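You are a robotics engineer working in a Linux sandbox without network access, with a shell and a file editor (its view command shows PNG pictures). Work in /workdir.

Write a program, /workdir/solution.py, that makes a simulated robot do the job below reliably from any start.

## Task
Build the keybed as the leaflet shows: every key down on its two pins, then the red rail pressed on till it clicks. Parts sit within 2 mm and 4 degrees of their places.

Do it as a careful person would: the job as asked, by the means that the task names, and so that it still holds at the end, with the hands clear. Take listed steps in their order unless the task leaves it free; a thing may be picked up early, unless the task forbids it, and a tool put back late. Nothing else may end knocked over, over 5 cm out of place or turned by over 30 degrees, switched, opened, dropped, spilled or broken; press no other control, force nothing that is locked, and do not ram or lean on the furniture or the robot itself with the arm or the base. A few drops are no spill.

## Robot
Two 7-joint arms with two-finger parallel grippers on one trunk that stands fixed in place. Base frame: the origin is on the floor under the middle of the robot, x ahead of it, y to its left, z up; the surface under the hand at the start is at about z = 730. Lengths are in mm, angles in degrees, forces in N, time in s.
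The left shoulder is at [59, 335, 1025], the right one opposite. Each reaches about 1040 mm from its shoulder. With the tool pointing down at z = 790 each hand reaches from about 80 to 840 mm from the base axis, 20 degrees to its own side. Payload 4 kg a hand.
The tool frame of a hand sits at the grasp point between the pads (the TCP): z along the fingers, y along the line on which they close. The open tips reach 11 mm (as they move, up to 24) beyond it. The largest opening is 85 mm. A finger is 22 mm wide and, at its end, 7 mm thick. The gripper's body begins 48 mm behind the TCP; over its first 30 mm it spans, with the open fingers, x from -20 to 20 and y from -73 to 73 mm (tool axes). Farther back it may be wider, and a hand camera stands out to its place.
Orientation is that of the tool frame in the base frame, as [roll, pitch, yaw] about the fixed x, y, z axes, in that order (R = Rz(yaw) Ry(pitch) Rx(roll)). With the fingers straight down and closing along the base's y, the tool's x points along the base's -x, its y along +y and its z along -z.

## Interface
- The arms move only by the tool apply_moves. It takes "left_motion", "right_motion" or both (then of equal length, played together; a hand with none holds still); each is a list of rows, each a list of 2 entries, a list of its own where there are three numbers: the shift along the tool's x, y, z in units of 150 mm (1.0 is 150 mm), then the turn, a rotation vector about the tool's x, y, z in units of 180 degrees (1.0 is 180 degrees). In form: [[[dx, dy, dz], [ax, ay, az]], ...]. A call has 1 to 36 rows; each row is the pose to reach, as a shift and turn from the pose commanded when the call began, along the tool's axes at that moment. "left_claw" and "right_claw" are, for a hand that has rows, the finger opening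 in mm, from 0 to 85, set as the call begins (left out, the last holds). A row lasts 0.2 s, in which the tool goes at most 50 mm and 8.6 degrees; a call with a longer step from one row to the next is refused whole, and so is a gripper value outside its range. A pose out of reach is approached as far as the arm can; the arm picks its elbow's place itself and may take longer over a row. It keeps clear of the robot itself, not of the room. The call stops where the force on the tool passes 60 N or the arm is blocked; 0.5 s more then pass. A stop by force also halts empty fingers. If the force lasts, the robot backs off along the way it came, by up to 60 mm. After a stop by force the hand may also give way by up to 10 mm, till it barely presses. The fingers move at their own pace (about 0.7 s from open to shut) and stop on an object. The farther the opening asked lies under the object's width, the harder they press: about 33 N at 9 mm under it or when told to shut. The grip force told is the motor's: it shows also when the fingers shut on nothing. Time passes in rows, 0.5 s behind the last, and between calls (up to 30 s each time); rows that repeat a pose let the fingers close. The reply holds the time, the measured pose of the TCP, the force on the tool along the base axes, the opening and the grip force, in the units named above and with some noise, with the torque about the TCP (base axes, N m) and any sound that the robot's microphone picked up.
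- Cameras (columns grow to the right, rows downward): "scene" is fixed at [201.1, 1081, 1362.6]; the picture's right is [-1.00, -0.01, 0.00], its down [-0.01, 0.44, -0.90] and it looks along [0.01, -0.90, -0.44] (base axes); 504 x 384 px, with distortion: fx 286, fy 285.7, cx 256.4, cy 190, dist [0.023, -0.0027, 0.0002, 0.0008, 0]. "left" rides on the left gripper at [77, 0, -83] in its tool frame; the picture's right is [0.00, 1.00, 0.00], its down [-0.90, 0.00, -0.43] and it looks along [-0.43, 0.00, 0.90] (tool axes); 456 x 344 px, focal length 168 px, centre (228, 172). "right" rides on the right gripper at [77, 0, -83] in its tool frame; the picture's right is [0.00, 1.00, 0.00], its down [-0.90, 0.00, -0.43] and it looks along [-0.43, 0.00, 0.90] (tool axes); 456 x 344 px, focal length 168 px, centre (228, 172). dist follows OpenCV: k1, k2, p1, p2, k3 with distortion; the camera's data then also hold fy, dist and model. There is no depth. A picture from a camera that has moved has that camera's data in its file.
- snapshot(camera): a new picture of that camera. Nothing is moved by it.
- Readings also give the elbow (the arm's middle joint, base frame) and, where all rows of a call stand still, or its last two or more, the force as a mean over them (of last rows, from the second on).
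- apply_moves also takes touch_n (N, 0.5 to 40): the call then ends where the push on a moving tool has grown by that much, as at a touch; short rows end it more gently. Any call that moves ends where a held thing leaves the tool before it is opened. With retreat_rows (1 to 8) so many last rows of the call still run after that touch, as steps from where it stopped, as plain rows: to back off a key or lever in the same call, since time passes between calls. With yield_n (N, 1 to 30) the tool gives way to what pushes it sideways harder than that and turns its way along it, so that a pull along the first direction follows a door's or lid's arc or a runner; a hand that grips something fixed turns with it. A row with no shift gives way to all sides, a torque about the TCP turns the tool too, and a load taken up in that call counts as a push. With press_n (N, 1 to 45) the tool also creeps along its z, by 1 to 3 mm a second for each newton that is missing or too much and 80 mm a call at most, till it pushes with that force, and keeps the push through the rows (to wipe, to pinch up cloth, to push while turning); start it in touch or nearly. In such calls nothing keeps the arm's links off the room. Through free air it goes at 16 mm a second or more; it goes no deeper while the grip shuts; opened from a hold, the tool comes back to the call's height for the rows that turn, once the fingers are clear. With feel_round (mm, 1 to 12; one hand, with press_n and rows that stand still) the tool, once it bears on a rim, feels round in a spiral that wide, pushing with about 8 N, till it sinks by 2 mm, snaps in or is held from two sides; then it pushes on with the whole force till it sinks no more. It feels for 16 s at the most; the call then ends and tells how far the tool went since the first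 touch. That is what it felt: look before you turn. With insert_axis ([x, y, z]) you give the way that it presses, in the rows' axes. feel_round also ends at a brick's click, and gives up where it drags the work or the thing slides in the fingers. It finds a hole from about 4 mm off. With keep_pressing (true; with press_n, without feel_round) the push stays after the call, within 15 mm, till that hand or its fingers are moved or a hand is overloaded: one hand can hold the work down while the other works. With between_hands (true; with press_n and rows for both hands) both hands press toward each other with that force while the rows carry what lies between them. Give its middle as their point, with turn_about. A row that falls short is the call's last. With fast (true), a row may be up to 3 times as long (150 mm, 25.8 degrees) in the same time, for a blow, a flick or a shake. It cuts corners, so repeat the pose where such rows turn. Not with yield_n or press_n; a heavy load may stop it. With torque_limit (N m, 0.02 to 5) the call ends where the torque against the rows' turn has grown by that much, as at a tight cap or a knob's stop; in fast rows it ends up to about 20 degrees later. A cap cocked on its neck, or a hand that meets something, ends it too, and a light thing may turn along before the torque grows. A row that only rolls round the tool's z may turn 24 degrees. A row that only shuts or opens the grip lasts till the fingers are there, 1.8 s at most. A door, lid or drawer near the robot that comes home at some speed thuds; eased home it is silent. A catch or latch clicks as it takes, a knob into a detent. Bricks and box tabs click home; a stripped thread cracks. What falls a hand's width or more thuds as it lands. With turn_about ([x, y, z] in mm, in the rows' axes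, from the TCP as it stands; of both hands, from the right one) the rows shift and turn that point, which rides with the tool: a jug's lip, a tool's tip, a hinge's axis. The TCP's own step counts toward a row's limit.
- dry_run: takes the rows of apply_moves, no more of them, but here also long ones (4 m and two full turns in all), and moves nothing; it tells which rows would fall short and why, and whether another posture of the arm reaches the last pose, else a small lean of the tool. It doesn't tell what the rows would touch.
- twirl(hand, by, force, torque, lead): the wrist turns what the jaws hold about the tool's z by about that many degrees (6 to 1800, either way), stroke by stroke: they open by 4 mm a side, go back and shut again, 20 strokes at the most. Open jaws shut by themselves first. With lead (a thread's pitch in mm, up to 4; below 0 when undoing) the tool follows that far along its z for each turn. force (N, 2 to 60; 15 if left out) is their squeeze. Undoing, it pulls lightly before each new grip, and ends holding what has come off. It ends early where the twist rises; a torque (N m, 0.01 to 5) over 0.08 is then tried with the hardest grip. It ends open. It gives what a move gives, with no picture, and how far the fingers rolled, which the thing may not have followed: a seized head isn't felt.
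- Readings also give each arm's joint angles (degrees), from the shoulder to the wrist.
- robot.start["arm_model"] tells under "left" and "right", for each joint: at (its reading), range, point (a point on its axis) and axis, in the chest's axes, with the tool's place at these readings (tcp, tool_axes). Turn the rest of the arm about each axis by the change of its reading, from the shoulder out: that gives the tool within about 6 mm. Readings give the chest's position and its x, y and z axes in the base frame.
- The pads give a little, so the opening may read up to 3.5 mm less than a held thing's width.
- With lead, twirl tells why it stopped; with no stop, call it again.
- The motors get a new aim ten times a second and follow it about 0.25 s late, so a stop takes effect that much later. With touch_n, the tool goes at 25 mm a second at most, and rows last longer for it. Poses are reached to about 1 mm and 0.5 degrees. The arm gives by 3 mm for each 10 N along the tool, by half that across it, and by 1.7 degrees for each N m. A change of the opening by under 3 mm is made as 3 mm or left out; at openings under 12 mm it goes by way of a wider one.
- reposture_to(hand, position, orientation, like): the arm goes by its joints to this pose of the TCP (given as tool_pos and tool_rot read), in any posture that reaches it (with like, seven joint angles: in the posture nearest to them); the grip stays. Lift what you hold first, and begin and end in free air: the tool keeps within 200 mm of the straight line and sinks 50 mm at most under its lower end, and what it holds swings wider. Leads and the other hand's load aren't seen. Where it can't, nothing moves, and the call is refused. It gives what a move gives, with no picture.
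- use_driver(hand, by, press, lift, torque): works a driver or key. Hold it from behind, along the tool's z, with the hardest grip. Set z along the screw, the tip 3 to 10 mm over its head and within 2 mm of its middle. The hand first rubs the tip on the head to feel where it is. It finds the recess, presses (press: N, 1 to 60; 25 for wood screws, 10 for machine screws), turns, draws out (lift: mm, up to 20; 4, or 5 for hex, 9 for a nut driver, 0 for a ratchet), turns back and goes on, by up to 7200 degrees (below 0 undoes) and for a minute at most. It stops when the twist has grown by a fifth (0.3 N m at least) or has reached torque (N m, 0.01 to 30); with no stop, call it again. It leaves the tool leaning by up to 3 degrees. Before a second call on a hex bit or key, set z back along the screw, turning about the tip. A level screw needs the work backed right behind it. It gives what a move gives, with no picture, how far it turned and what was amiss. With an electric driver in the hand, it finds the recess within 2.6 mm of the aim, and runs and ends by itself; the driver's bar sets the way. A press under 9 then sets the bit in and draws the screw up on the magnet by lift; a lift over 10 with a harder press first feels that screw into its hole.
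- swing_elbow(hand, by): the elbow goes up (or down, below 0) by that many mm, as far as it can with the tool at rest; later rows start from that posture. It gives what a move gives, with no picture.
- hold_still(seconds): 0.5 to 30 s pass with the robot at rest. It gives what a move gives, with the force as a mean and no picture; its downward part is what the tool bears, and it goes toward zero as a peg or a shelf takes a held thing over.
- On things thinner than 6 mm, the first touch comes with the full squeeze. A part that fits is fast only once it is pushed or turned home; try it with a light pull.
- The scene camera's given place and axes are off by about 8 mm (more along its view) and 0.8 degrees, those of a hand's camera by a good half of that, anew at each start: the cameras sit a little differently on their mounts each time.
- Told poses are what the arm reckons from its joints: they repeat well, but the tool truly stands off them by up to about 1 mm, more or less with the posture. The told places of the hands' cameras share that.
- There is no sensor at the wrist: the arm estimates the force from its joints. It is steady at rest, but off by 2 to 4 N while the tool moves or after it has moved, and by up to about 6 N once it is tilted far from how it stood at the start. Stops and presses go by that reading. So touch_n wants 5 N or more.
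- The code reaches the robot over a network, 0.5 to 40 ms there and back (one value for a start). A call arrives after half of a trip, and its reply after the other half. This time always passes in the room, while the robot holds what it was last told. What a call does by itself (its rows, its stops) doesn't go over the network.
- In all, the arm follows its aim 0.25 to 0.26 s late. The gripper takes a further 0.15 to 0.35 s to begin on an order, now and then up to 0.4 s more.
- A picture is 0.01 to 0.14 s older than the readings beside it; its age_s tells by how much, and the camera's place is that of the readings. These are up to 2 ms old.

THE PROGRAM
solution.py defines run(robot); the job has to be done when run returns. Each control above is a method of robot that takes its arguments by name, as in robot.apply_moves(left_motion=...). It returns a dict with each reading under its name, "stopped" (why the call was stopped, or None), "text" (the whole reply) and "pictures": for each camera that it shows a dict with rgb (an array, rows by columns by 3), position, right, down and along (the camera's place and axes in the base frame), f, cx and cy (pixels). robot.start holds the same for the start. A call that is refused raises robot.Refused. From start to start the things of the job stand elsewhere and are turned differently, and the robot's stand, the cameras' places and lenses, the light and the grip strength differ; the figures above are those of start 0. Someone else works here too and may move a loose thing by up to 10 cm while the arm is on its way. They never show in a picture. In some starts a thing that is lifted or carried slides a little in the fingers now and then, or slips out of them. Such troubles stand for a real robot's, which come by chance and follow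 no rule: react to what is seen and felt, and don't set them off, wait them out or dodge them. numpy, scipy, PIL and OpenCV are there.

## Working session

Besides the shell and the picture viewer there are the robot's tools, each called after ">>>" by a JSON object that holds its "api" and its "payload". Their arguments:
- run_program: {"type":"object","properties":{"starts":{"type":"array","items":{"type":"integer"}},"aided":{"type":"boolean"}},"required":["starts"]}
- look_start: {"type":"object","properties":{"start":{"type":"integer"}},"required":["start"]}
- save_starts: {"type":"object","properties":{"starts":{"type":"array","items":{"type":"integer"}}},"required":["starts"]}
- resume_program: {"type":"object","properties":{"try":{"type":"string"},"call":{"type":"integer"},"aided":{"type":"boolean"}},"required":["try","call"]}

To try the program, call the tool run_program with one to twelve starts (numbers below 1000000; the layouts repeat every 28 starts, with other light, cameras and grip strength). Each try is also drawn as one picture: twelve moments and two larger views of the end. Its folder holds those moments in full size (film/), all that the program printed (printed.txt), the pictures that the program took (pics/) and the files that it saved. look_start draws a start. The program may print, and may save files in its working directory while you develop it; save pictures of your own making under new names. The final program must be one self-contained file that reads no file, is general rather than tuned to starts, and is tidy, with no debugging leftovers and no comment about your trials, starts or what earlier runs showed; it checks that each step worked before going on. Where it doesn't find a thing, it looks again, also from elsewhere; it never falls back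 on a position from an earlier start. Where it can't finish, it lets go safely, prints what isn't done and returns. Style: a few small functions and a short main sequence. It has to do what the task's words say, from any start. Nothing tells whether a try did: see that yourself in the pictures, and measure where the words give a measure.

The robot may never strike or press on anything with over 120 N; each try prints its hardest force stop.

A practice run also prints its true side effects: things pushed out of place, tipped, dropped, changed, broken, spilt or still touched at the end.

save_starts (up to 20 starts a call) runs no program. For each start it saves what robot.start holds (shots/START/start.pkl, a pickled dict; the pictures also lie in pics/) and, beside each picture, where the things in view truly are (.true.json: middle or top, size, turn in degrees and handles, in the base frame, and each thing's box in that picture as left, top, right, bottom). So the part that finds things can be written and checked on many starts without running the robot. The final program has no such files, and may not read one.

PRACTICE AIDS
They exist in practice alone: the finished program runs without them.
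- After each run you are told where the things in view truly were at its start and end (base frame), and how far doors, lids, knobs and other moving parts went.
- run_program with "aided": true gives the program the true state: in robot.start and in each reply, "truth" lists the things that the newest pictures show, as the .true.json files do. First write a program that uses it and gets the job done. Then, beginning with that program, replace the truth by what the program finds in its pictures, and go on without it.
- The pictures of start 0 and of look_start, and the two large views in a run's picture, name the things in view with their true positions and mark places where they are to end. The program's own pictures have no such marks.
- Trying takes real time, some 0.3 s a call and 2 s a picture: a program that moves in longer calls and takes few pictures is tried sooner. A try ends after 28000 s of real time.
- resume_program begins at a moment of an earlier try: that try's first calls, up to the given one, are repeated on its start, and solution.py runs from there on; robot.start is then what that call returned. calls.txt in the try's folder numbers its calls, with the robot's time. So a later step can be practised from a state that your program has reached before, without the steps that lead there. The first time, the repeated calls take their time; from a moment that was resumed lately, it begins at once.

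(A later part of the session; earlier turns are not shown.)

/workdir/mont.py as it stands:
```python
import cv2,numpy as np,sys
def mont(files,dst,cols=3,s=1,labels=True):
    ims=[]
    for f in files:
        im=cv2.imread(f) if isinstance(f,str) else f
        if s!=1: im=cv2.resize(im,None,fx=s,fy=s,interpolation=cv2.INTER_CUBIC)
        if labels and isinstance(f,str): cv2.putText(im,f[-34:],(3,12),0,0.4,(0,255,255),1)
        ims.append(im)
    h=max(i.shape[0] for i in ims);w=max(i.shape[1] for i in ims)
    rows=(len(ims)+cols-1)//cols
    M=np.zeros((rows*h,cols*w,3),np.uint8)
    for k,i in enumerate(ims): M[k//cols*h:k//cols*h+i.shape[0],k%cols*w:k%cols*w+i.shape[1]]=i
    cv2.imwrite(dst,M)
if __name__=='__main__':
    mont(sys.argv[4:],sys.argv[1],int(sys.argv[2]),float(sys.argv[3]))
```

View /workdir/v/b.png

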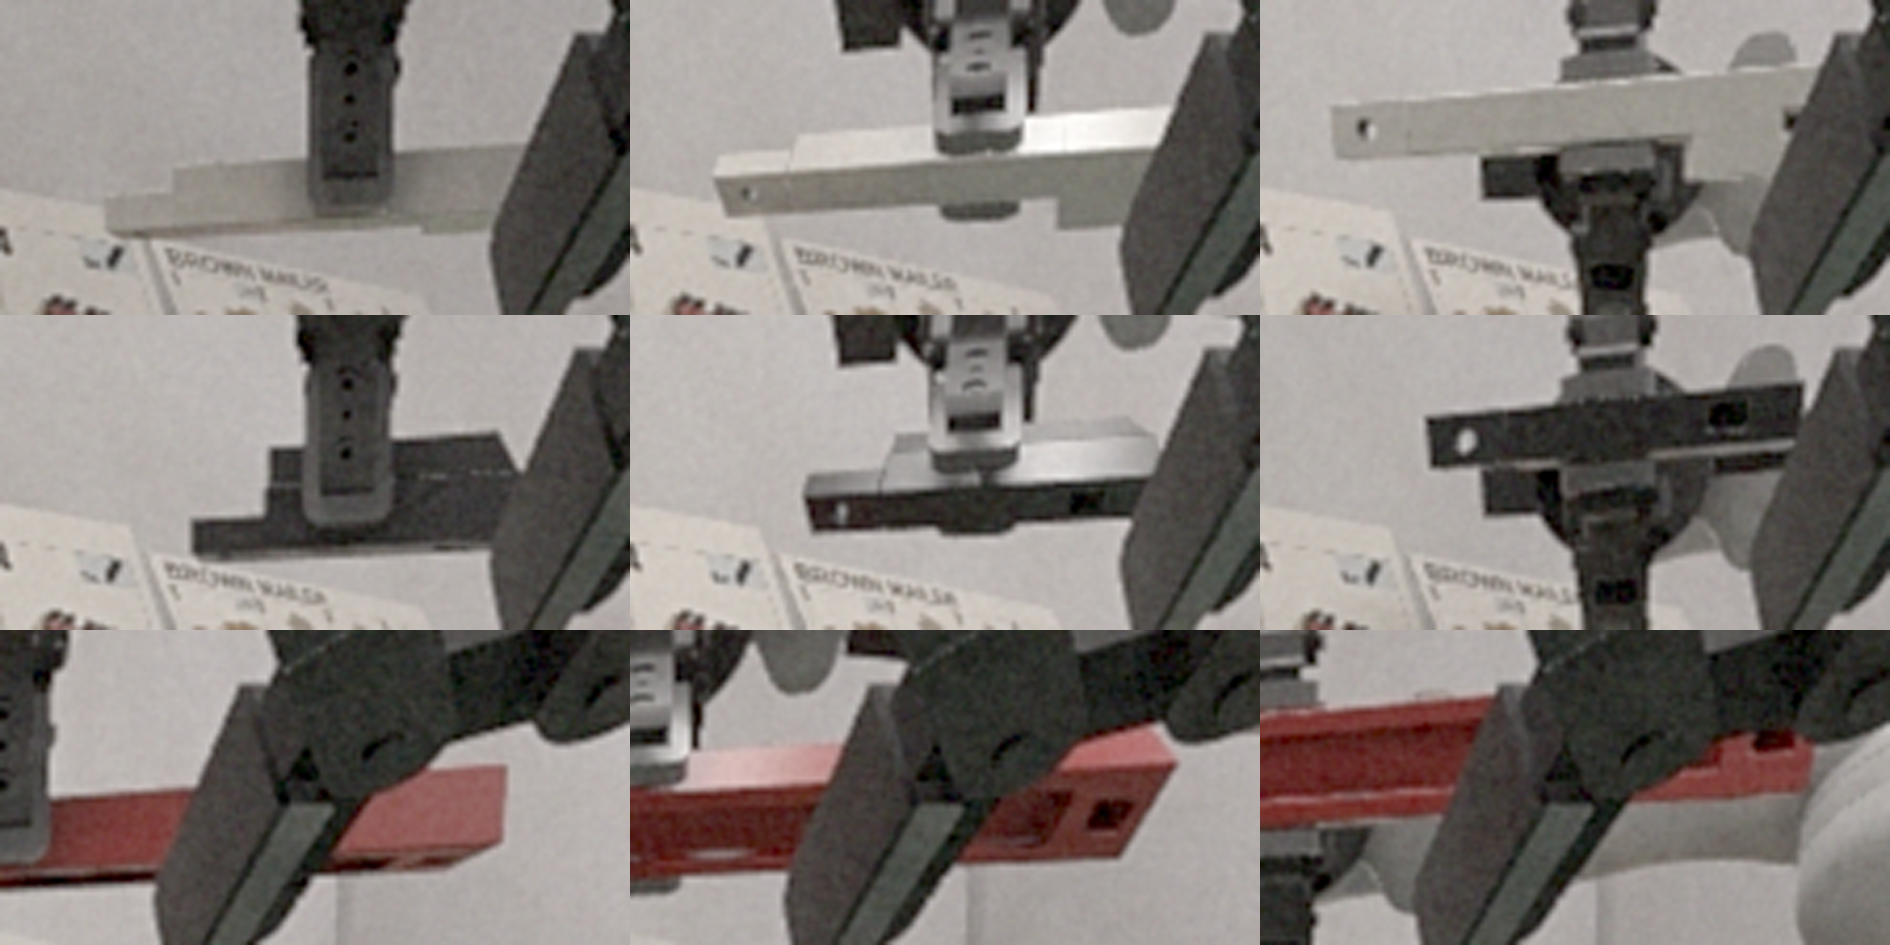

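```bash
cd /workdir && cat > ortho.py <<'E'
import pickle,cv2,numpy as np
from mont import mont
def ortho(p,z,x0=300,x1=1050,y0=-650,y1=500,res=2.3):
    X,Y=np.meshgrid(np.arange(x1,x0,-res),np.arange(y1,y0,-res),indexing='ij')
    D=np.stack([X,Y,np.full_like(X,z)],-1)-p['position']
    w=D@p['along'];u=p['cx']+p['f']*(D@p['right'])/w-.5;v=p['cy']+p['f']*(D@p['down'])/w-.5
    return cv2.remap(p['rgb'][...,::-1],u.astype('f4'),v.astype('f4'),cv2.INTER_LINEAR)
if __name__=='__main__':
  ims=[]
  for s in (0,5,9,11,18,21,24,27,14,16,10,12,13,22,25,3):
    st=pickle.load(open(f'shots/{s}/start.pkl','rb'))
    a,b=[ortho(st['pictures'][c],730) for c in ('left','right')]
    im=np.maximum(a,b)
    for x in (600,700,800,900): cv2.line(im,(0,int((1050-x)/2.3)),(20,int((1050-x)/2.3)),(0,255,255));cv2.putText(im,str(x),(20,int((1050-x)/2.3)),0,.35,(0,255,255))
    cv2.putText(im,str(s),(5,20),0,0.7,(0,255,255),2);ims.append(im)
  mont(ims,'v/a.png',4)
E
python3 ortho.py
```

```text
(no output)
```

View /workdir/v/a.png

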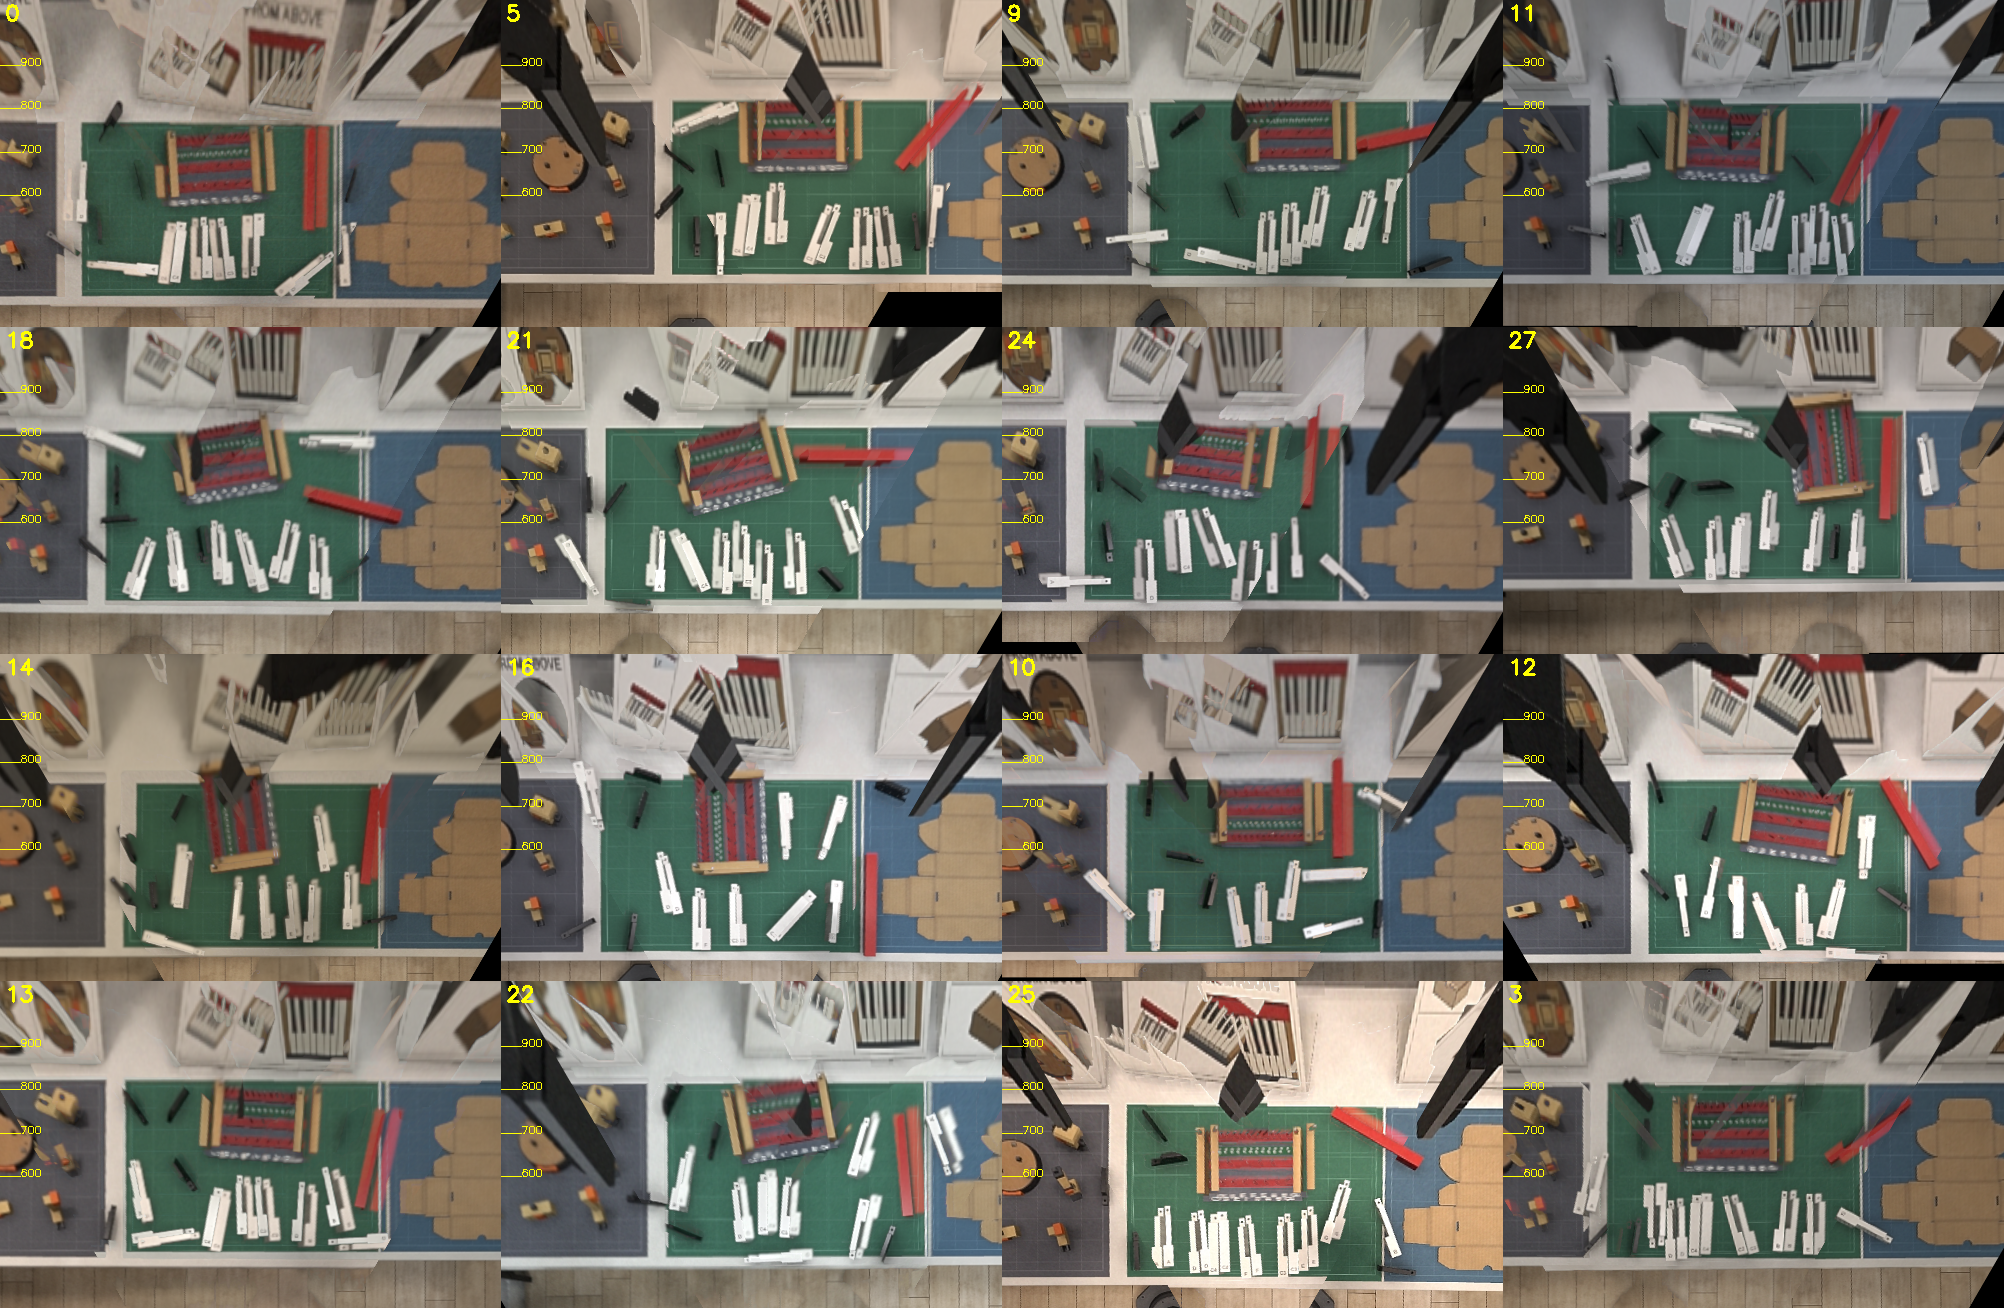

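```bash
cd /workdir && python3 -c "
import pickle,cv2,numpy as np
for s in range(28):
    st=pickle.load(open(f'shots/{s}/start.pkl','rb'));o=[]
    for c in ('left','right'):
        p=st['pictures'][c]
        g=cv2.cvtColor(p['rgb'],cv2.COLOR_RGB2GRAY).astype('f4')
        gm=lambda g:np.hypot(cv2.Sobel(g,-1,1,0),cv2.Sobel(g,-1,0,1))
        a,b=gm(g),gm(cv2.GaussianBlur(g,(0,0),1.5))
        m=b>np.percentile(b,99)
        hp=g-cv2.GaussianBlur(g,(0,0),2)
        from scipy.spatial.transform import Rotation as R
        Rt=R.from_euler('xyz',st[c+'_tool_rot'],degrees=True).as_matrix()
        o.append('sharp %.2f noise %.1f mean %3.0f max %3.0f %s'%(a[m].mean()/b[m].mean(),np.median(abs(hp[b<15]))*1.5,g.mean(),np.percentile(g,99),(Rt.T@(p['position']-st[c+'_tool_pos'])).round(1)))
    print(s,*o,sep=' | ')
"
```

```text
0 | sharp 1.84 noise 2.6 mean  89 max 201 [ 77.3  -0.1 -83.4] | sharp 1.68 noise 2.6 mean  88 max 189 [ 78.   -0.4 -82. ]
1 | sharp 2.16 noise 1.7 mean  93 max 223 [ 77.1   0.  -83.7] | sharp 1.94 noise 1.2 mean  82 max 194 [ 77.6  -0.1 -82. ]
2 | sharp 2.11 noise 2.9 mean  86 max 195 [ 77.   -0.4 -83.7] | sharp 2.03 noise 2.1 mean  88 max 190 [ 77.4  -0.9 -82.3]
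3 | sharp 1.79 noise 2.1 mean  89 max 194 [ 76.8  -0.4 -83.6] | sharp 2.11 noise 2.0 mean  87 max 193 [ 77.3  -0.8 -82.5]
4 | sharp 1.53 noise 1.4 mean 104 max 218 [ 76.5  -0.3 -83.2] | sharp 1.92 noise 2.1 mean  93 max 197 [ 75.9  -0.1 -82.3]
5 | sharp 1.97 noise 1.8 mean  98 max 211 [ 76.7  -0.1 -83.7] | sharp 1.71 noise 1.2 mean 105 max 224 [ 76.4  -0.4 -82.2]
6 | sharp 1.92 noise 2.1 mean  85 max 205 [ 76.7  -0.1 -83.7] | sharp 1.81 noise 1.5 mean  89 max 209 [ 76.4  -0.9 -82. ]
7 | sharp 1.64 noise 1.8 mean  96 max 222 [ 76.8   0.2 -83.4] | sharp 1.87 noise 1.8 mean  82 max 193 [ 76.1   0.3 -82. ]
8 | sharp 2.13 noise 2.1 mean  91 max 219 [ 76.7  -0.4 -83.4] | sharp 1.65 noise 1.6 mean  93 max 202 [ 77.3  -0.9 -82.4]
9 | sharp 1.82 noise 1.9 mean  92 max 204 [ 77.1   0.  -83.5] | sharp 1.94 noise 1.5 mean  82 max 192 [ 77.5   0.6 -82.1]
10 | sharp 1.93 noise 1.3 mean  86 max 208 [ 76.8   0.2 -83.4] | sharp 1.76 noise 2.1 mean  94 max 199 [ 76.9   0.9 -82.5]
11 | sharp 1.68 noise 1.3 mean  79 max 177 [ 77.1   0.1 -83.4] | sharp 1.94 noise 1.4 mean  77 max 168 [ 77.6   0.2 -82.3]
12 | sharp 1.97 noise 2.4 mean 100 max 253 [ 77.3  -0.1 -83.5] | sharp 1.75 noise 1.8 mean 105 max 244 [ 77.4  -0.4 -82.3]
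13 | sharp 1.71 noise 2.0 mean 104 max 224 [ 76.5  -0.2 -83.4] | sharp 1.90 noise 1.6 mean  94 max 216 [ 75.9   0.3 -82.4]
14 | sharp 1.53 noise 1.4 mean  94 max 194 [ 76.9   0.  -83.4] | sharp 1.86 noise 2.0 mean  81 max 194 [ 73.8   0.7 -75.9]
15 | sharp 2.12 noise 1.7 mean  86 max 200 [ 76.9   0.1 -83.5] | sharp 1.59 noise 1.7 mean  93 max 213 [ 77.6   0.2 -81.9]
16 | sharp 1.91 noise 1.5 mean  98 max 227 [ 76.7  -0.2 -83.2] | sharp 1.87 noise 2.0 mean 115 max 247 [ 76.3   0.1 -81.9]
17 | sharp 1.77 noise 1.8 mean  85 max 182 [ 77.1  -0.2 -83.4] | sharp 1.99 noise 2.3 mean  92 max 187 [ 77.   -1.  -82.3]
18 | sharp 1.64 noise 2.0 mean  97 max 212 [ 77.3  -0.2 -83.6] | sharp 1.85 noise 2.1 mean  92 max 194 [ 77.7  -0.3 -82.1]
19 | sharp 2.30 noise 2.6 mean  86 max 212 [ 77.1   0.1 -83.5] | sharp 1.74 noise 2.2 mean  80 max 174 [ 76.7   0.3 -82.1]
20 | sharp 1.76 noise 1.4 mean  87 max 213 [ 76.6   0.2 -83.4] | sharp 1.79 noise 1.8 mean  96 max 208 [ 76.4   0.8 -82.3]
21 | sharp 2.09 noise 1.7 mean 104 max 244 [ 77.7  -0.2 -82.9] | sharp 1.76 noise 1.5 mean 105 max 218 [ 76.2  -0.2 -82.5]
22 | sharp 1.58 noise 2.2 mean 109 max 233 [ 76.7  -0.3 -83.3] | sharp 2.00 noise 1.8 mean 111 max 239 [ 76.8  -0.4 -82.5]
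23 | sharp 2.22 noise 2.7 mean  88 max 237 [ 77.   -0.  -83.4] | sharp 1.78 noise 1.3 mean  85 max 200 [ 77.5  -0.3 -82.2]
24 | sharp 1.92 noise 2.4 mean 103 max 223 [ 76.9   0.2 -83.5] | sharp 1.66 noise 1.5 mean  86 max 185 [ 77.2   1.  -82.4]
25 | sharp 2.14 noise 2.6 mean 108 max 254 [ 77.2   0.1 -83.7] | sharp 2.18 noise 3.1 mean 122 max 254 [ 77.9   0.1 -82. ]
26 | sharp 1.59 noise 1.7 mean  91 max 209 [ 76.9  -0.2 -83.7] | sharp 1.90 noise 2.2 mean  97 max 207 [ 76.8  -0.6 -82.4]
27 | sharp 1.68 noise 1.3 mean  77 max 177 [ 77.1  -0.  -83.7] | sharp 1.92 noise 1.4 mean  96 max 224 [ 77.8  -0.4 -82.1]
```

```bash
cd /workdir && cat > lib0.py <<'E'
import numpy as np, cv2, pickle, time
from scipy.spatial.transform import Rotation as Rot
def down(yaw=0,pitch=0,roll=0):
    return (Rot.from_euler('z',yaw,degrees=True)*Rot.from_euler('y',-pitch,degrees=True)*Rot.from_euler('x',roll,degrees=True)).as_matrix()@np.diag([-1.,1,-1])
class Hand:
    def __init__(s,robot,side):
        s.robot,s.side=robot,side; s.a=np.zeros(3); s.take(robot.start)
    def take(s,r):
        s.r=r; s.p=np.array(r[s.side+'_tool_pos'],float); s.R=Rot.from_euler('xyz',r[s.side+'_tool_rot'],degrees=True).as_matrix()
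        s.F=np.array(r[s.side+'_contact_force']); s.open=r[s.side+'_opening']; s.q=r[s.side+'_joint angles']
        a=Rot.from_matrix(s.R@np.diag([-1.,1,-1])).as_euler('ZYX',degrees=True)*[1,-1,1]
        a[0]+=360*np.round((s.a[0]-a[0])/360); s.a=a
        return r
    def move(s,p=None,a=None,claw=None,step=40,hold=0,**kw):
        p=s.p if p is None else np.array(p,float); a=s.a if a is None else np.array((list(a)+[0,0])[:3],float)
        while True:
            n=max(1,int(np.ceil(max(np.linalg.norm(p-s.p)/step,np.linalg.norm(a-s.a)/7.5))))
            m=min(n,22)
            rows=[[list(s.R.T@(p-s.p)*k/n/150),list(Rot.from_matrix(s.R.T@down(*(s.a+(a-s.a)*k/n))).as_rotvec(degrees=True)/180)] for k in range(1,m+1)]
            rows+= [rows[-1]]*hold
            arg={s.side+'_motion':rows}
            if claw is not None: arg[s.side+'_claw']=claw
            s.a=s.a+(a-s.a)*m/n/2
            r=s.take(s.robot.apply_moves(**arg,**kw))
            if n<=22 or r['stopped']: return r
    def snap(s):
        r=s.robot.snapshot(camera=s.side)
        return r['pictures'][s.side]
    def cam_at(s,c,a,**kw):
        return s.move(np.array(c)-down(*a)@np.array([77,0,-83.]),a,**kw)
LOG=[]
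def keep(name,h,pic=None):
    pic=pic or h.snap()
    LOG.append(dict(name=name,pic=pic,p=h.p.copy(),R=h.R.copy(),a=h.a.copy(),side=h.side,open=h.open,q=h.q))
def dump(): pickle.dump(LOG,open('log.pkl','wb'))
E
cat lib0.py > solution.py; cat >> solution.py <<'E'
def run(robot):
    L,R=Hand(robot,'left'),Hand(robot,'right')
    T=robot.start['truth']
    F=np.array([t for t in T if t['name']=='keybed frame'][0]['centre'])
    print(robot.snapshot(camera='left').keys())
    L.move([350,450,1000])
    for H,sg in ((R,-1),(L,1)):
        H.move([F[0]-60,F[1],900],[0])
        for yaw in (0,45,90,135,180):
            for pitch,off,z in ((0,40,800),(-25,0,830),(25,-20,800)):
                if yaw>=135 and pitch==25: continue
                a=np.radians(sg*yaw); f=np.array([np.cos(a),np.sin(a)])
                p=[F[0]+f[0]*off,F[1]+f[1]*off,z]
                if yaw>=135: p[0]-=20
                if H is L and yaw==0 and pitch==-25: p[0]-=60;p[1]+=60
                H.move(p,[sg*yaw,pitch],hold=2)
                print(H.side,yaw,pitch,(H.p-p).round(1),H.a.round(1),H.q,H.r['stopped'])
                keep('frame',H)
        H.move([F[0]-60,F[1],900],[sg*90]);H.move([F[0]-60,F[1],900],[0])
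        if H is R:
            print(robot.dry_run(right_motion=[[[0,0,0],[0,0,-0.7]],[[-2,0,0],[0,0,0]],[[0,0,0],[0,0,0.7]]]))
            print(robot.dry_run(right_motion=[[[0,0,0],[0,0,0.7]],[[0,0,0],[0,0,1.5]]]))
            p0=H.p.copy()
            for d in ([0,0,0],[0.3,0,0],[0.3,0,0],[0,0.3,0],[0,-.3,0],[0,0,-10],[0,0,-20],[0,0,-30],[0,0,-30],[0,0,-30]):
                H.move(p0+d,[0],step=5); print(d,(H.p-p0).round(2),H.a.round(2),H.F)
            for t in H.r['text'].split('\n'): print(t)
        for t in T:
            if 'key' not in t['name'] or 'keybed' in t['name']: continue
            c=np.array(t['centre'])
            if (c[1]>-80)!=(H is L): continue
            for dy,pitch,dx,z in ((0,0,20,790),(60,-20,-10,800),(-60,20,0,790)):
                H.move([c[0]+dx,c[1]+dy,z+ (30 if c[1]>200 else 0)],[0,pitch],hold=1); keep(t['name'],H)
        H.move([350,sg*450,1000],[0])
    dump()
E
```

```text
(no output)
```

>>> {"api": "run_program", "payload": {"starts": [25], "aided": true}}

```text
start 25: the program ran to its end; ended at 167 s after 158 calls; force stops 0; side effects: none; picture: runs/006_start25/film.png
truly, at the start (base frame, mm): keybed frame middle [623.0, -81.0, 747.0], turned -89.0 degrees; low c piano key middle [443.0, -153.0, 738.0], turned -88.0 degrees; black piano key middle [575.0, 262.0, 744.0], turned 88.0 degrees; d piano key middle [451.0, 43.0, 738.0], turned -85.0 degrees; black piano key middle [394.0, -407.0, 744.0], turned 172.0 degrees; e piano key middle [459.0, -196.0, 738.0], turned -88.0 degrees; f piano key middle [440.0, -69.0, 738.0], turned -85.0 degrees; black piano key middle [633.0, 116.0, 744.0], turned 8.0 degrees; g piano key middle [519.0, -265.0, 738.0], turned -106.0 degrees; black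 piano key middle [427.0, 192.0, 744.0], turned -87.0 degrees; a piano key middle [461.0, 123.0, 738.0], turned -88.0 degrees; black piano key middle [714.0, 148.0, 744.0], turned -53.0 degrees; b piano key middle [489.0, -380.0, 738.0], turned -69.0 degrees; high c piano key middle [448.0, -2.0, 738.0], turned -88.0 degrees; key rail middle [688.0, -358.0, 739.0], turned 60.0 degrees; bent model leg middle [566.0, 335.0, 769.0], turned -70.0 degrees
truly, at the end (base frame, mm): keybed frame middle [623.0, -81.0, 747.0], turned -89.0 degrees; low c piano key middle [443.0, -153.0, 738.0], turned -88.0 degrees; black piano key middle [575.0, 262.0, 744.0], turned 88.0 degrees; d piano key middle [451.0, 43.0, 738.0], turned -85.0 degrees; black piano key middle [394.0, -407.0, 744.0], turned 172.0 degrees; e piano key middle [459.0, -196.0, 738.0], turned -88.0 degrees; f piano key middle [440.0, -69.0, 738.0], turned -85.0 degrees; black piano key middle [633.0, 116.0, 744.0], turned 8.0 degrees; g piano key middle [519.0, -265.0, 738.0], turned -106.0 degrees; black piano key middle [427.0, 192.0, 744.0], turned -87.0 degrees; a piano key middle [461.0, 123.0, 738.0], turned -88.0 degrees; black piano key middle [714.0, 148.0, 744.0], turned -53.0 degrees; b piano key middle [489.0, -380.0, 738.0], turned -69.0 degrees; high c piano key middle [448.0, -2.0, 738.0], turned -88.0 degrees; key rail middle [688.0, -358.0, 739.0], turned 60.0 degrees; brown mailer left front ear middle [425.0, -524.0, 731.0], turned to -0.0 degrees (shut 90.0, open 0.0)
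truly, parts that move: brown mailer left inner wall turns from 90 (shut) to 0 (open) degrees: -0 at the start, -0 to -0 on the way, -0 at the end; brown mailer left front ear turns from 90 (shut) to 0 (open) degrees: -0 at the start, -0 to -0 on the way, -0 at the end; brown mailer left lid wing turns from 90 (shut) to 0 (open) degrees: 0 at the start, 0 to 0 on the way, 0 at the end
.4  1.2 -1.8]
[0, 0.3, 0] [ 0.3  0.  -0.3] [-0.2 -0.   0.1] [ 0.8  1.  -1.9]
[0, -0.3, 0] [ 0.  -1.  -0.1] [ 0.3 -0.   0.1] [-0.9  0.5  0.2]
[0, 0, -10] [ -0.7   0.3 -10.5] [-0.2 -0.1 -0.4] [-0.1  0.3 -0.2]
[0, 0, -20] [ -0.1  -0.5 -19.8] [ 0.3 -0.   0.1] [ 0.2  1.5 -0.2]
[0, 0, -30] [  0.4   0.7 -30.4] [-0.2 -0.1  0.1] [ 1.7 -0.1  0.9]
[0, 0, -30] [  0.2  -0.3 -29.1] [-0.2 -0.   0.1] [ 1.5  0.6 -0.2]
[0, 0, -30] [ -0.5  -0.1 -30.6] [ 0.3 -0.1  0.1] [0.5 1.6 0.6]
time_s: 45.3
left_tool_pos: [350.1, 450.1, 1000.9]
left_tool_rot: [-179.9, 0.1, -179.9]
left_contact_force: [0.1, 1.8, -0.8]
left_moment: [-0.27, 0.01, 0.04]
left_opening: 85.2
left_finger_force: 0.1
left_joint angles: [-87.4, 21.7, -83.8, 109.7, 23.0, 69.4, 175.4]
left_elbow: [56.0, 480.1, 1418.1]
right_tool_pos: [562.7, -82.0, 868.8]
right_tool_rot: [179.9, -0.1, -179.7]
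right_contact_force: [0.5, 1.6, 0.6]
right_moment: [-0.13, -0.07, 0.11]
right_opening: 85.2
right_finger_force: 0.0
right_joint angles: [3.6, 51.4, -45.7, 75.4, 36.9, 68.2, 128.5]
right_elbow: [385.9, -316.7, 1291.1]
right joints allow a turn about the tool's z of: [360.0, -60.0]
chest position: [0.0, 0.2, 1024.7]
chest axes: [[1.0, 0.0, 0.0], [0.0, 1.0, 0.0], [0.0, 0.0, 1.0]]
left 0 0 [ 0.5 -0.7  1.5] [-0.   0.3 -0. ] [33.3, 82.6, -41.8, 4.3, 41.7, 94.0, 143.8] None
left 0 -25 [ 1.   0.5 -0.1] [ -0.2 -24.9  -0.1] [25.0, 80.3, -47.9, 13.0, 32.1, 111.2, 142.7] None
left 0 25 [-0.5  0.2  0.3] [ 0.1 24.9  0.1] [28.3, 58.4, -33.8, 74.4, 64.2, 51.5, 94.4] None
left 45 0 [-0.4 -0.6 -0.1] [44.9 -0.3 -0.1] [24.9, 73.8, -38.9, 29.9, 37.2, 82.4, 91.8] None
left 45 -25 [ 0.1  0.1 -0.1] [ 44.8 -24.7  -0.2] [23.6, 81.7, -49.2, 8.1, 24.5, 98.9, 102.9] None
left 45 25 [-0.1  0.   0.2] [45.2 25.1  0.2] [41.9, 70.9, -24.5, 38.3, 48.8, 80.9, 71.9] None
left 90 0 [ 0.3 -0.1  0. ] [90.  -0.3  0.2] [22.8, 67.6, -34.1, 44.3, 32.1, 74.8, 43.4] None
left 90 -25 [ 0.   0.4 -0.6] [ 89.8 -24.7  -0.1] [8.6, 64.6, -46.1, 60.1, 24.0, 53.0, 49.5] None
left 90 25 [-1.6  8.   9.4] [90.2  8.4 -0.4] [39.5, 82.4, -25.3, 2.3, 32.0, 100.6, 50.3] None
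left 135 0 [-0.3  0.6 -0.3] [134.9   0.2   0. ] [27.1, 60.9, -23.9, 56.5, 22.7, 66.8, -3.6] None
left 135 -25 [ 0.2 -0.9 -0.3] [ 1.349e+02 -2.490e+01 -1.000e-01] [22.9, 49.9, -22.6, 81.3, 27.2, 28.4, -10.5] None
left 180 0 [-0.5  0.   0.3] [ 1.799e+02 -1.000e-01  2.000e-01] [34.3, 60.1, -12.5, 54.8, 11.8, 65.9, -45.3] None
left 180 -25 [ 0.   0.2 -0.5] [180.  -25.1   0.2] [45.9, 50.5, 2.2, 75.0, 25.3, 38.9, -62.3] None
```

```bash
cd /workdir && head -60 runs/006_start25/printed.txt | cut -c1-900
```

```text
dict_keys(['stopped', 'text', 'taken', 'truth', 'pictures'])
right 0 0 [-0.5 -0.1  0.9] [-0.   0.1 -0. ] [7.1, 66.7, -44.2, 52.7, 42.0, 73.4, 137.5] None
right 0 -25 [ 4.5 -0.1 -1.9] [  0.3 -22.5   0.3] [19.7, 83.4, -44.1, 1.2, 35.2, 116.7, 157.2] None
right 0 25 [-1.4  0.  -0.5] [-0.3 24.9 -0.1] [17.4, 46.1, -21.7, 98.3, 64.8, 30.9, 94.3] None
right 45 0 [0.7 0.2 0.4] [-44.8  -0.   -0.2] [7.8, 61.0, -31.0, 59.3, 29.5, 66.8, 98.4] None
right 45 -25 [-0.1  0.   0. ] [-44.9 -25.1   0.1] [1.0, 69.0, -41.6, 44.5, 15.4, 84.1, 109.6] None
right 45 25 [0.5 0.1 0. ] [-45.   25.1  -0.1] [30.1, 54.1, -14.8, 75.9, 45.4, 57.5, 68.9] None
right 90 0 [-0.8 -0.1 -0.7] [-90.2  -0.2   0.3] [10.3, 54.7, -20.5, 69.9, 19.5, 58.4, 56.9] None
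right 90 -25 [-0.1 -0.6  0.6] [-90.  -24.7  -0.3] [-6.1, 55.8, -36.4, 74.9, 7.3, 49.0, 70.9] None
right 90 25 [ 0.2  0.8 -0.6] [-90.   24.8   0.2] [32.7, 69.0, -8.9, 39.5, 28.0, 88.1, 47.9] None
right 135 0 [ 0.3 -0.1  1. ] [-135.   -0.    0.] [16.4, 49.1, -12.0, 79.7, 11.4, 52.4, 13.6] None
right 135 -25 [-0.5 -0.6 -0.7] [-1.35e+02 -2.49e+01 -1.00e-01] [5.8, 42.2, -20.5, 98.4, 8.3, 18.7, 19.2] None
right 180 0 [0.4 0.6 0.9] [-180.2   -0.     0. ] [28.2, 48.4, 3.6, 79.8, -3.4, 52.0, -23.9] None
right 180 -25 [-0.1  0.5 -1.2] [-180.1  -25.     0. ] [41.9, 41.1, 16.8, 98.4, 4.9, 20.2, -35.5] None
{'stopped': None, 'text': 'right hand would fall short: row 1, 2, 3 (row 1: joint 7 at its end (1 is at the shoulder); short by 0.0 mm and 58.0 degrees; another posture of the arm reaches the last pose)', 'right hand would fall short': 'row 1, 2, 3 (row 1: joint 7 at its end (1 is at the shoulder); short by 0.0 mm and 58.0 degrees; another posture of the arm reaches the last pose)', 'truth': [{'name': 'keybed frame', 'centre': [623.0, -81.0, 747.0], 'size': [224.0, 158.0, 34.0], 'yaw': -89.0, 'tilt': 0, 'foot_top_z': [730.0, 764.0]}, {'name': 'low c piano key', 'centre': [443.0, -153.0, 738.0], 'size': [22.0, 135.0, 17.0], 'yaw': -88.0, 'tilt': 0, 'foot_top_z': [730.0, 747.0]}, {'name': 'black piano key', 'centre': [575.0, 262.0, 744.0], 'size': [12.0, 86.0, 28.0], 'yaw': 88.0, 'tilt': 0, 'foot_top_z': [730.0, 758.0]}, {'name': 'd piano key', 'centre': [451.0, 43.0, 738.0], 'size': [22.0
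{'stopped': None, 'text': 'every row is in reach', 'every row is in reach': '', 'truth': [{'name': 'keybed frame', 'centre': [623.0, -81.0, 747.0], 'size': [224.0, 158.0, 34.0], 'yaw': -89.0, 'tilt': 0, 'foot_top_z': [730.0, 764.0]}, {'name': 'low c piano key', 'centre': [443.0, -153.0, 738.0], 'size': [22.0, 135.0, 17.0], 'yaw': -88.0, 'tilt': 0, 'foot_top_z': [730.0, 747.0]}, {'name': 'black piano key', 'centre': [575.0, 262.0, 744.0], 'size': [12.0, 86.0, 28.0], 'yaw': 88.0, 'tilt': 0, 'foot_top_z': [730.0, 758.0]}, {'name': 'd piano key', 'centre': [451.0, 43.0, 738.0], 'size': [22.0, 135.0, 17.0], 'yaw': -85.0, 'tilt': 0, 'foot_top_z': [730.0, 747.0]}, {'name': 'black piano key', 'centre': [394.0, -407.0, 744.0], 'size': [12.0, 86.0, 28.0], 'yaw': 172.0, 'tilt': 0, 'foot_top_z': [730.0, 758.0]}, {'name': 'e piano key', 'centre': [459.0, -196.0, 738.0], 'size': [22.0, 135.0, 17.0], '
[0, 0, 0] [-0.2  0.3  0.4] [ 0.1 -0.  -0.2] [ 1.  -0.2  2. ]
[0.3, 0, 0] [1.1 0.3 0.4] [ 0.1 -0.  -0.2] [-0.4  1.9 -0.6]
[0.3, 0, 0] [0.2 0.3 0.2] [-0.2 -0.   0.2] [ 0.4  1.2 -1.8]
[0, 0.3, 0] [ 0.3  0.  -0.3] [-0.2 -0.   0.1] [ 0.8  1.  -1.9]
[0, -0.3, 0] [ 0.  -1.  -0.1] [ 0.3 -0.   0.1] [-0.9  0.5  0.2]
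[0, 0, -10] [ -0.7   0.3 -10.5] [-0.2 -0.1 -0.4] [-0.1  0.3 -0.2]
[0, 0, -20] [ -0.1  -0.5 -19.8] [ 0.3 -0.   0.1] [ 0.2  1.5 -0.2]
[0, 0, -30] [  0.4   0.7 -30.4] [-0.2 -0.1  0.1] [ 1.7 -0.1  0.9]
[0, 0, -30] [  0.2  -0.3 -29.1] [-0.2 -0.   0.1] [ 1.5  0.6 -0.2]
[0, 0, -30] [ -0.5  -0.1 -30.6] [ 0.3 -0.1  0.1] [0.5 1.6 0.6]
time_s: 45.3
left_tool_pos: [350.1, 450.1, 1000.9]
left_tool_rot: [-179.9, 0.1, -179.9]
left_contact_force: [0.1, 1.8, -0.8]
left_moment: [-0.27, 0.01, 0.04]
left_opening: 85.2
left_finger_force: 0.1
left_joint angles: [-87.4, 21.7, -83.8, 109.7, 23.0, 69.4, 175.4]
left_elbow: [56.0, 480.1, 1418.1]
right_tool_pos: [562.7, -82.0, 868.8]
right_tool_rot: [179.9, -0.1, -179.7]
right_contact_force: [0.5, 1.6, 0.6]
right_moment: [-0.13, -0.07, 0.11]
right_opening: 85.2
right_finger_force: 0.0
right_joint angles: [3.6, 51.4, -45.7, 75.4, 36.9, 68.2, 128.5]
right_elbow: [385.9, -316.7, 1291.1]
right joints allow a turn about the tool's z of: [360.0, -60.0]
chest position: [0.0, 0.2, 1024.7]
chest axes: [[1.0, 0.0, 0.0], [0.0, 1.0, 0.0], [0.0, 0.0, 1.0]]
left 0 0 [ 0.5 -0.7  1.5] [-0.   0.3 -0. ] [33.3, 82.6, -41.8, 4.3, 41.7, 94.0, 143.8] None
left 0 -25 [ 1.   0.5 -0.1] [ -0.2 -24.9  -0.1] [25.0, 80.3, -47.9, 13.0, 32.1, 111.2, 142.7] None
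left 0 25 [-0.5  0.2  0.3] [ 0.1 24.9  0.1] [28.3, 58.4, -33.8, 74.4, 64.2, 51.5, 94.4] None
left 45 0 [-0.4 -0.6 -0.1] [44.9 -0.3 -0.1] [24.9, 73.8, -38.9, 29.9, 37.2, 82.4, 91.8] None
left 45 -25 [ 0.1  0.1 -0.1] [ 44.8 -24.7  -0.2] [23.6, 81.7, -49.2, 8.1, 24.5, 98.9, 102.9] None
left 45 25 [-0.1  0.   0.2] [45.2 25.1  0.2] [41.9, 70.9, -24.5, 38.3, 48.8, 80.9, 71.9] None
left 90 0 [ 0.3 -0.1  0. ] [90.  -0.3  0.2] [22.8, 67.6, -34.1, 44.3, 32.1, 74.8, 43.4] None
left 90 -25 [ 0.   0.4 -0.6] [ 89.8 -24.7  -0.1] [8.6, 64.6, -46.1, 60.1, 24.0, 53.0, 49.5] None
left 90 25 [-1.6  8.   9.4] [90.2  8.4 -0.4] [39.5, 82.4, -25.3, 2.3, 32.0, 100.6, 50.3] None
left 135 0 [-0.3  0.6 -0.3] [134.9   0.2   0. ] [27.1, 60.9, -23.9, 56.5, 22.7, 66.8, -3.6] None
left 135 -25 [ 0.2 -0.9 -0.3] [ 1.349e+02 -2.490e+01 -1.000e-01] [22.9, 49.9, -22.6, 81.3, 27.2, 28.4, -10.5] None
left 180 0 [-0.5  0.   0.3] [ 1.799e+02 -1.000e-01  2.000e-01] [34.3, 60.1, -12.5, 54.8, 11.8, 65.9, -45.3] None
left 180 -25 [ 0.   0.2 -0.5] [180.  -25.1   0.2] [45.9, 50.5, 2.2, 75.0, 25.3, 38.9, -62.3] None
```

```bash
cd /workdir && cat lib0.py > solution.py; cat >> solution.py <<'E'
def run(robot):
    L,R=Hand(robot,'left'),Hand(robot,'right')
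    L.move([350,450,1000])
    H=R
    H.move([620,-80,860],[0,0]); p0=np.array([620,-80,860.]); cmd=np.zeros(4)
    def raw(d,yaw=0,n=1,hold=0,**kw):
        nonlocal cmd
        rows=[[[-d[0]*k/n/150,d[1]*k/n/150,-d[2]*k/n/150],[0,0,-yaw*k/n/180]] for k in range(1,n+1)]
        H.take(robot.apply_moves(right_motion=rows+[rows[-1]]*hold,**kw)); cmd+=list(d)+[yaw]
        print(d,yaw,n,hold,kw,'err',(H.p-p0-cmd[:3]).round(2),(H.a-[cmd[3],0,0]).round(2),H.q,H.F)
    def still(t):
        H.take(robot.hold_still(seconds=t)); print('still',t,'err',(H.p-p0-cmd[:3]).round(2),(H.a-[cmd[3],0,0]).round(2),H.q,H.F)
    still(0.5);still(0.5);still(2)
    for i in range(3): raw([0,0,0])
    for i in range(6): raw([0,.25,0])
    for i in range(6): raw([0,-.25,0])
    for i in range(4): raw([.25,0,0])
    for i in range(4): raw([-.25,0,0])
    for i in range(4): raw([0,0,0],.15)
    for i in range(4): raw([0,0,0],-.15)
    for i in range(8): raw([0,0,-3])
    still(1)
    raw([0,0,24],n=2)
    for i in range(3): raw([0,0,-8],n=4,touch_n=6)
    raw([0,0,24],n=2)
    for i in range(3): raw([0,0,-8],n=4,hold=4)
    raw([0,0,24],n=2)
    raw([0,0,-24],n=12);still(1)
E
```

```text
(no output)
```

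>>> {"api": "run_program", "payload": {"starts": [25], "aided": true}}

```text
start 25: the program ran to its end; ended at 57 s after 56 calls; force stops 0; side effects: none; picture: runs/007_start25/film.png
truly, at the start (base frame, mm): keybed frame middle [623.0, -81.0, 747.0], turned -89.0 degrees; low c piano key middle [443.0, -153.0, 738.0], turned -88.0 degrees; black piano key middle [575.0, 262.0, 744.0], turned 88.0 degrees; d piano key middle [451.0, 43.0, 738.0], turned -85.0 degrees; black piano key middle [394.0, -407.0, 744.0], turned 172.0 degrees; e piano key middle [459.0, -196.0, 738.0], turned -88.0 degrees; f piano key middle [440.0, -69.0, 738.0], turned -85.0 degrees; black piano key middle [633.0, 116.0, 744.0], turned 8.0 degrees; g piano key middle [519.0, -265.0, 738.0], turned -106.0 degrees; black piano key middle [427.0, 192.0, 744.0], turned -87.0 degrees; a piano key middle [461.0, 123.0, 738.0], turned -88.0 degrees; black piano key middle [714.0, 148.0, 744.0], turned -53.0 degrees; b piano key middle [489.0, -380.0, 738.0], turned -69.0 degrees; high c piano key middle [448.0, -2.0, 738.0], turned -88.0 degrees; key rail middle [688.0, -358.0, 739.0], turned 60.0 degrees; bent model leg middle [566.0, 335.0, 769.0], turned -70.0 degrees
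truly, at the end (base frame, mm): keybed frame middle [623.0, -81.0, 747.0], turned -89.0 degrees; low c piano key middle [443.0, -153.0, 738.0], turned -88.0 degrees; black piano key middle [575.0, 262.0, 744.0], turned 88.0 degrees; d piano key middle [451.0, 43.0, 738.0], turned -85.0 degrees; black piano key middle [394.0, -407.0, 744.0], turned 172.0 degrees; e piano key middle [459.0, -196.0, 738.0], turned -88.0 degrees; f piano key middle [440.0, -69.0, 738.0], turned -85.0 degrees; black piano key middle [633.0, 116.0, 744.0], turned 8.0 degrees; g piano key middle [519.0, -265.0, 738.0], turned -106.0 degrees; black piano key middle [427.0, 192.0, 744.0], turned -87.0 degrees; a piano key middle [461.0, 123.0, 738.0], turned -88.0 degrees; black piano key middle [714.0, 148.0, 744.0], turned -53.0 degrees; b piano key middle [489.0, -380.0, 738.0], turned -69.0 degrees; high c piano key middle [448.0, -2.0, 738.0], turned -88.0 degrees; key rail middle [688.0, -358.0, 739.0], turned 60.0 degrees; claw arm middle [455.0, 351.0, 759.0], turned -75.0 degrees
.4 0.6]
[0, 0, 0] -0.15 1 0 {} err [-0.4 -0.1  0.2] [-0.   0.1  0. ] [5.1, 58.4, -46.7, 61.8, 40.1, 74.5, 133.2] [1.5 0.4 0.5]
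[0, 0, -3] 0 1 0 {} err [-0.4 -0.2 -0.3] [-0.   0.1  0. ] [5.1, 58.6, -46.6, 62.0, 40.2, 74.1, 133.1] [0.8 1.1 0.9]
[0, 0, -3] 0 1 0 {} err [-0.5 -0.3 -0.5] [-0.   0.1  0. ] [5.1, 58.8, -46.5, 62.3, 40.3, 73.7, 133.0] [ 1.5  0.5 -0.5]
[0, 0, -3] 0 1 0 {} err [-0.4 -0.3 -0.7] [-0. -0.  0.] [5.1, 59.0, -46.4, 62.4, 40.4, 73.4, 132.9] [ 0.7 -0.2 -0.7]
[0, 0, -3] 0 1 0 {} err [-0.2 -0.1 -0.3] [-0.   0.1  0. ] [5.1, 59.1, -46.3, 62.6, 40.5, 73.1, 132.8] [-0.1  0.9  0.2]
[0, 0, -3] 0 1 0 {} err [-0.4 -0.2 -0.4] [-0. -0.  0.] [5.1, 59.4, -46.2, 62.8, 40.6, 72.7, 132.7] [ 1.   0.8 -0.2]
[0, 0, -3] 0 1 0 {} err [-0.2 -0.3 -0.7] [-0.   0.1  0. ] [5.1, 59.6, -46.1, 62.9, 40.7, 72.4, 132.6] [-0.1  0.7  0.9]
[0, 0, -3] 0 1 0 {} err [ 0.3  0.2 -0.6] [-0.   0.1  0. ] [5.2, 59.8, -45.9, 63.1, 40.8, 72.0, 132.5] [1.6 0.  0.5]
[0, 0, -3] 0 1 0 {} err [-0.1  0.1  0.2] [-0.   0.1  0. ] [5.2, 59.9, -45.9, 63.2, 40.8, 71.8, 132.5] [ 0.7 -0.5  2.3]
still 1 err [-0.1  0.1  0.4] [-0.   0.1  0. ] [5.1, 59.9, -45.9, 63.2, 40.8, 71.8, 132.5] [ 0.6 -0.6  2.3]
[0, 0, 24] 0 2 0 {} err [-0.6  0.1  0.5] [-0.   0.1  0.1] [5.2, 58.2, -46.5, 61.8, 39.8, 74.4, 133.3] [ 1.3 -0.2 -1.3]
[0, 0, -8] 0 4 0 {'touch_n': 6} err [-0.5 -0.3  0. ] [-0.   0.1  0. ] [5.2, 58.8, -46.2, 62.4, 40.1, 73.4, 133.0] [-0.1  0.6 -0.5]
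[0, 0, -8] 0 4 0 {'touch_n': 6} err [-0.4 -0.3  0.1] [-0.   0.1  0. ] [5.2, 59.3, -45.9, 62.9, 40.4, 72.6, 132.8] [ 1.1  1.1 -0.2]
[0, 0, -8] 0 4 0 {'touch_n': 6} err [ 0.2 -0.2 -0.5] [-0.   0.1  0. ] [5.2, 59.9, -45.6, 63.2, 40.7, 71.6, 132.6] [ 1.4  0.9 -0.3]
[0, 0, 24] 0 2 0 {} err [-0.2  0.2  0.8] [-0.   0.1  0.1] [5.3, 58.2, -46.2, 61.8, 39.6, 74.3, 133.4] [0.  1.5 0.6]
[0, 0, -8] 0 4 4 {} err [0.2 0.5 0.2] [-0.   0.1  0. ] [5.3, 58.8, -45.9, 62.1, 39.9, 73.5, 133.2] [1.1 0.7 0. ]
[0, 0, -8] 0 4 4 {} err [ 0.1  0.1 -0.5] [-0.   0.1  0. ] [5.3, 59.3, -45.7, 62.8, 40.2, 72.4, 132.9] [ 0.1 -0.5  1.5]
[0, 0, -8] 0 4 4 {} err [-0.1  0.2 -0.2] [-0.   0.1  0. ] [5.3, 59.8, -45.4, 63.2, 40.4, 71.6, 132.6] [ 0.5 -0.1  0.9]
[0, 0, 24] 0 2 0 {} err [-0.4 -0.1 -0.2] [-0.   0.1  0. ] [4.8, 58.6, -47.5, 61.8, 40.8, 74.7, 132.8] [ 1.6  0.4 -1. ]
[0, 0, -24] 0 12 0 {} err [-0.1  0.4 -0.1] [-0.   0.1  0. ] [4.9, 60.2, -46.7, 63.2, 41.6, 72.0, 132.1] [ 0.6  0.  -0.1]
still 1 err [-0.1  0.4  0.2] [-0.   0.1  0. ] [4.9, 60.2, -46.7, 63.2, 41.6, 72.0, 132.1] [ 0.6 -0.1 -0.1]
```

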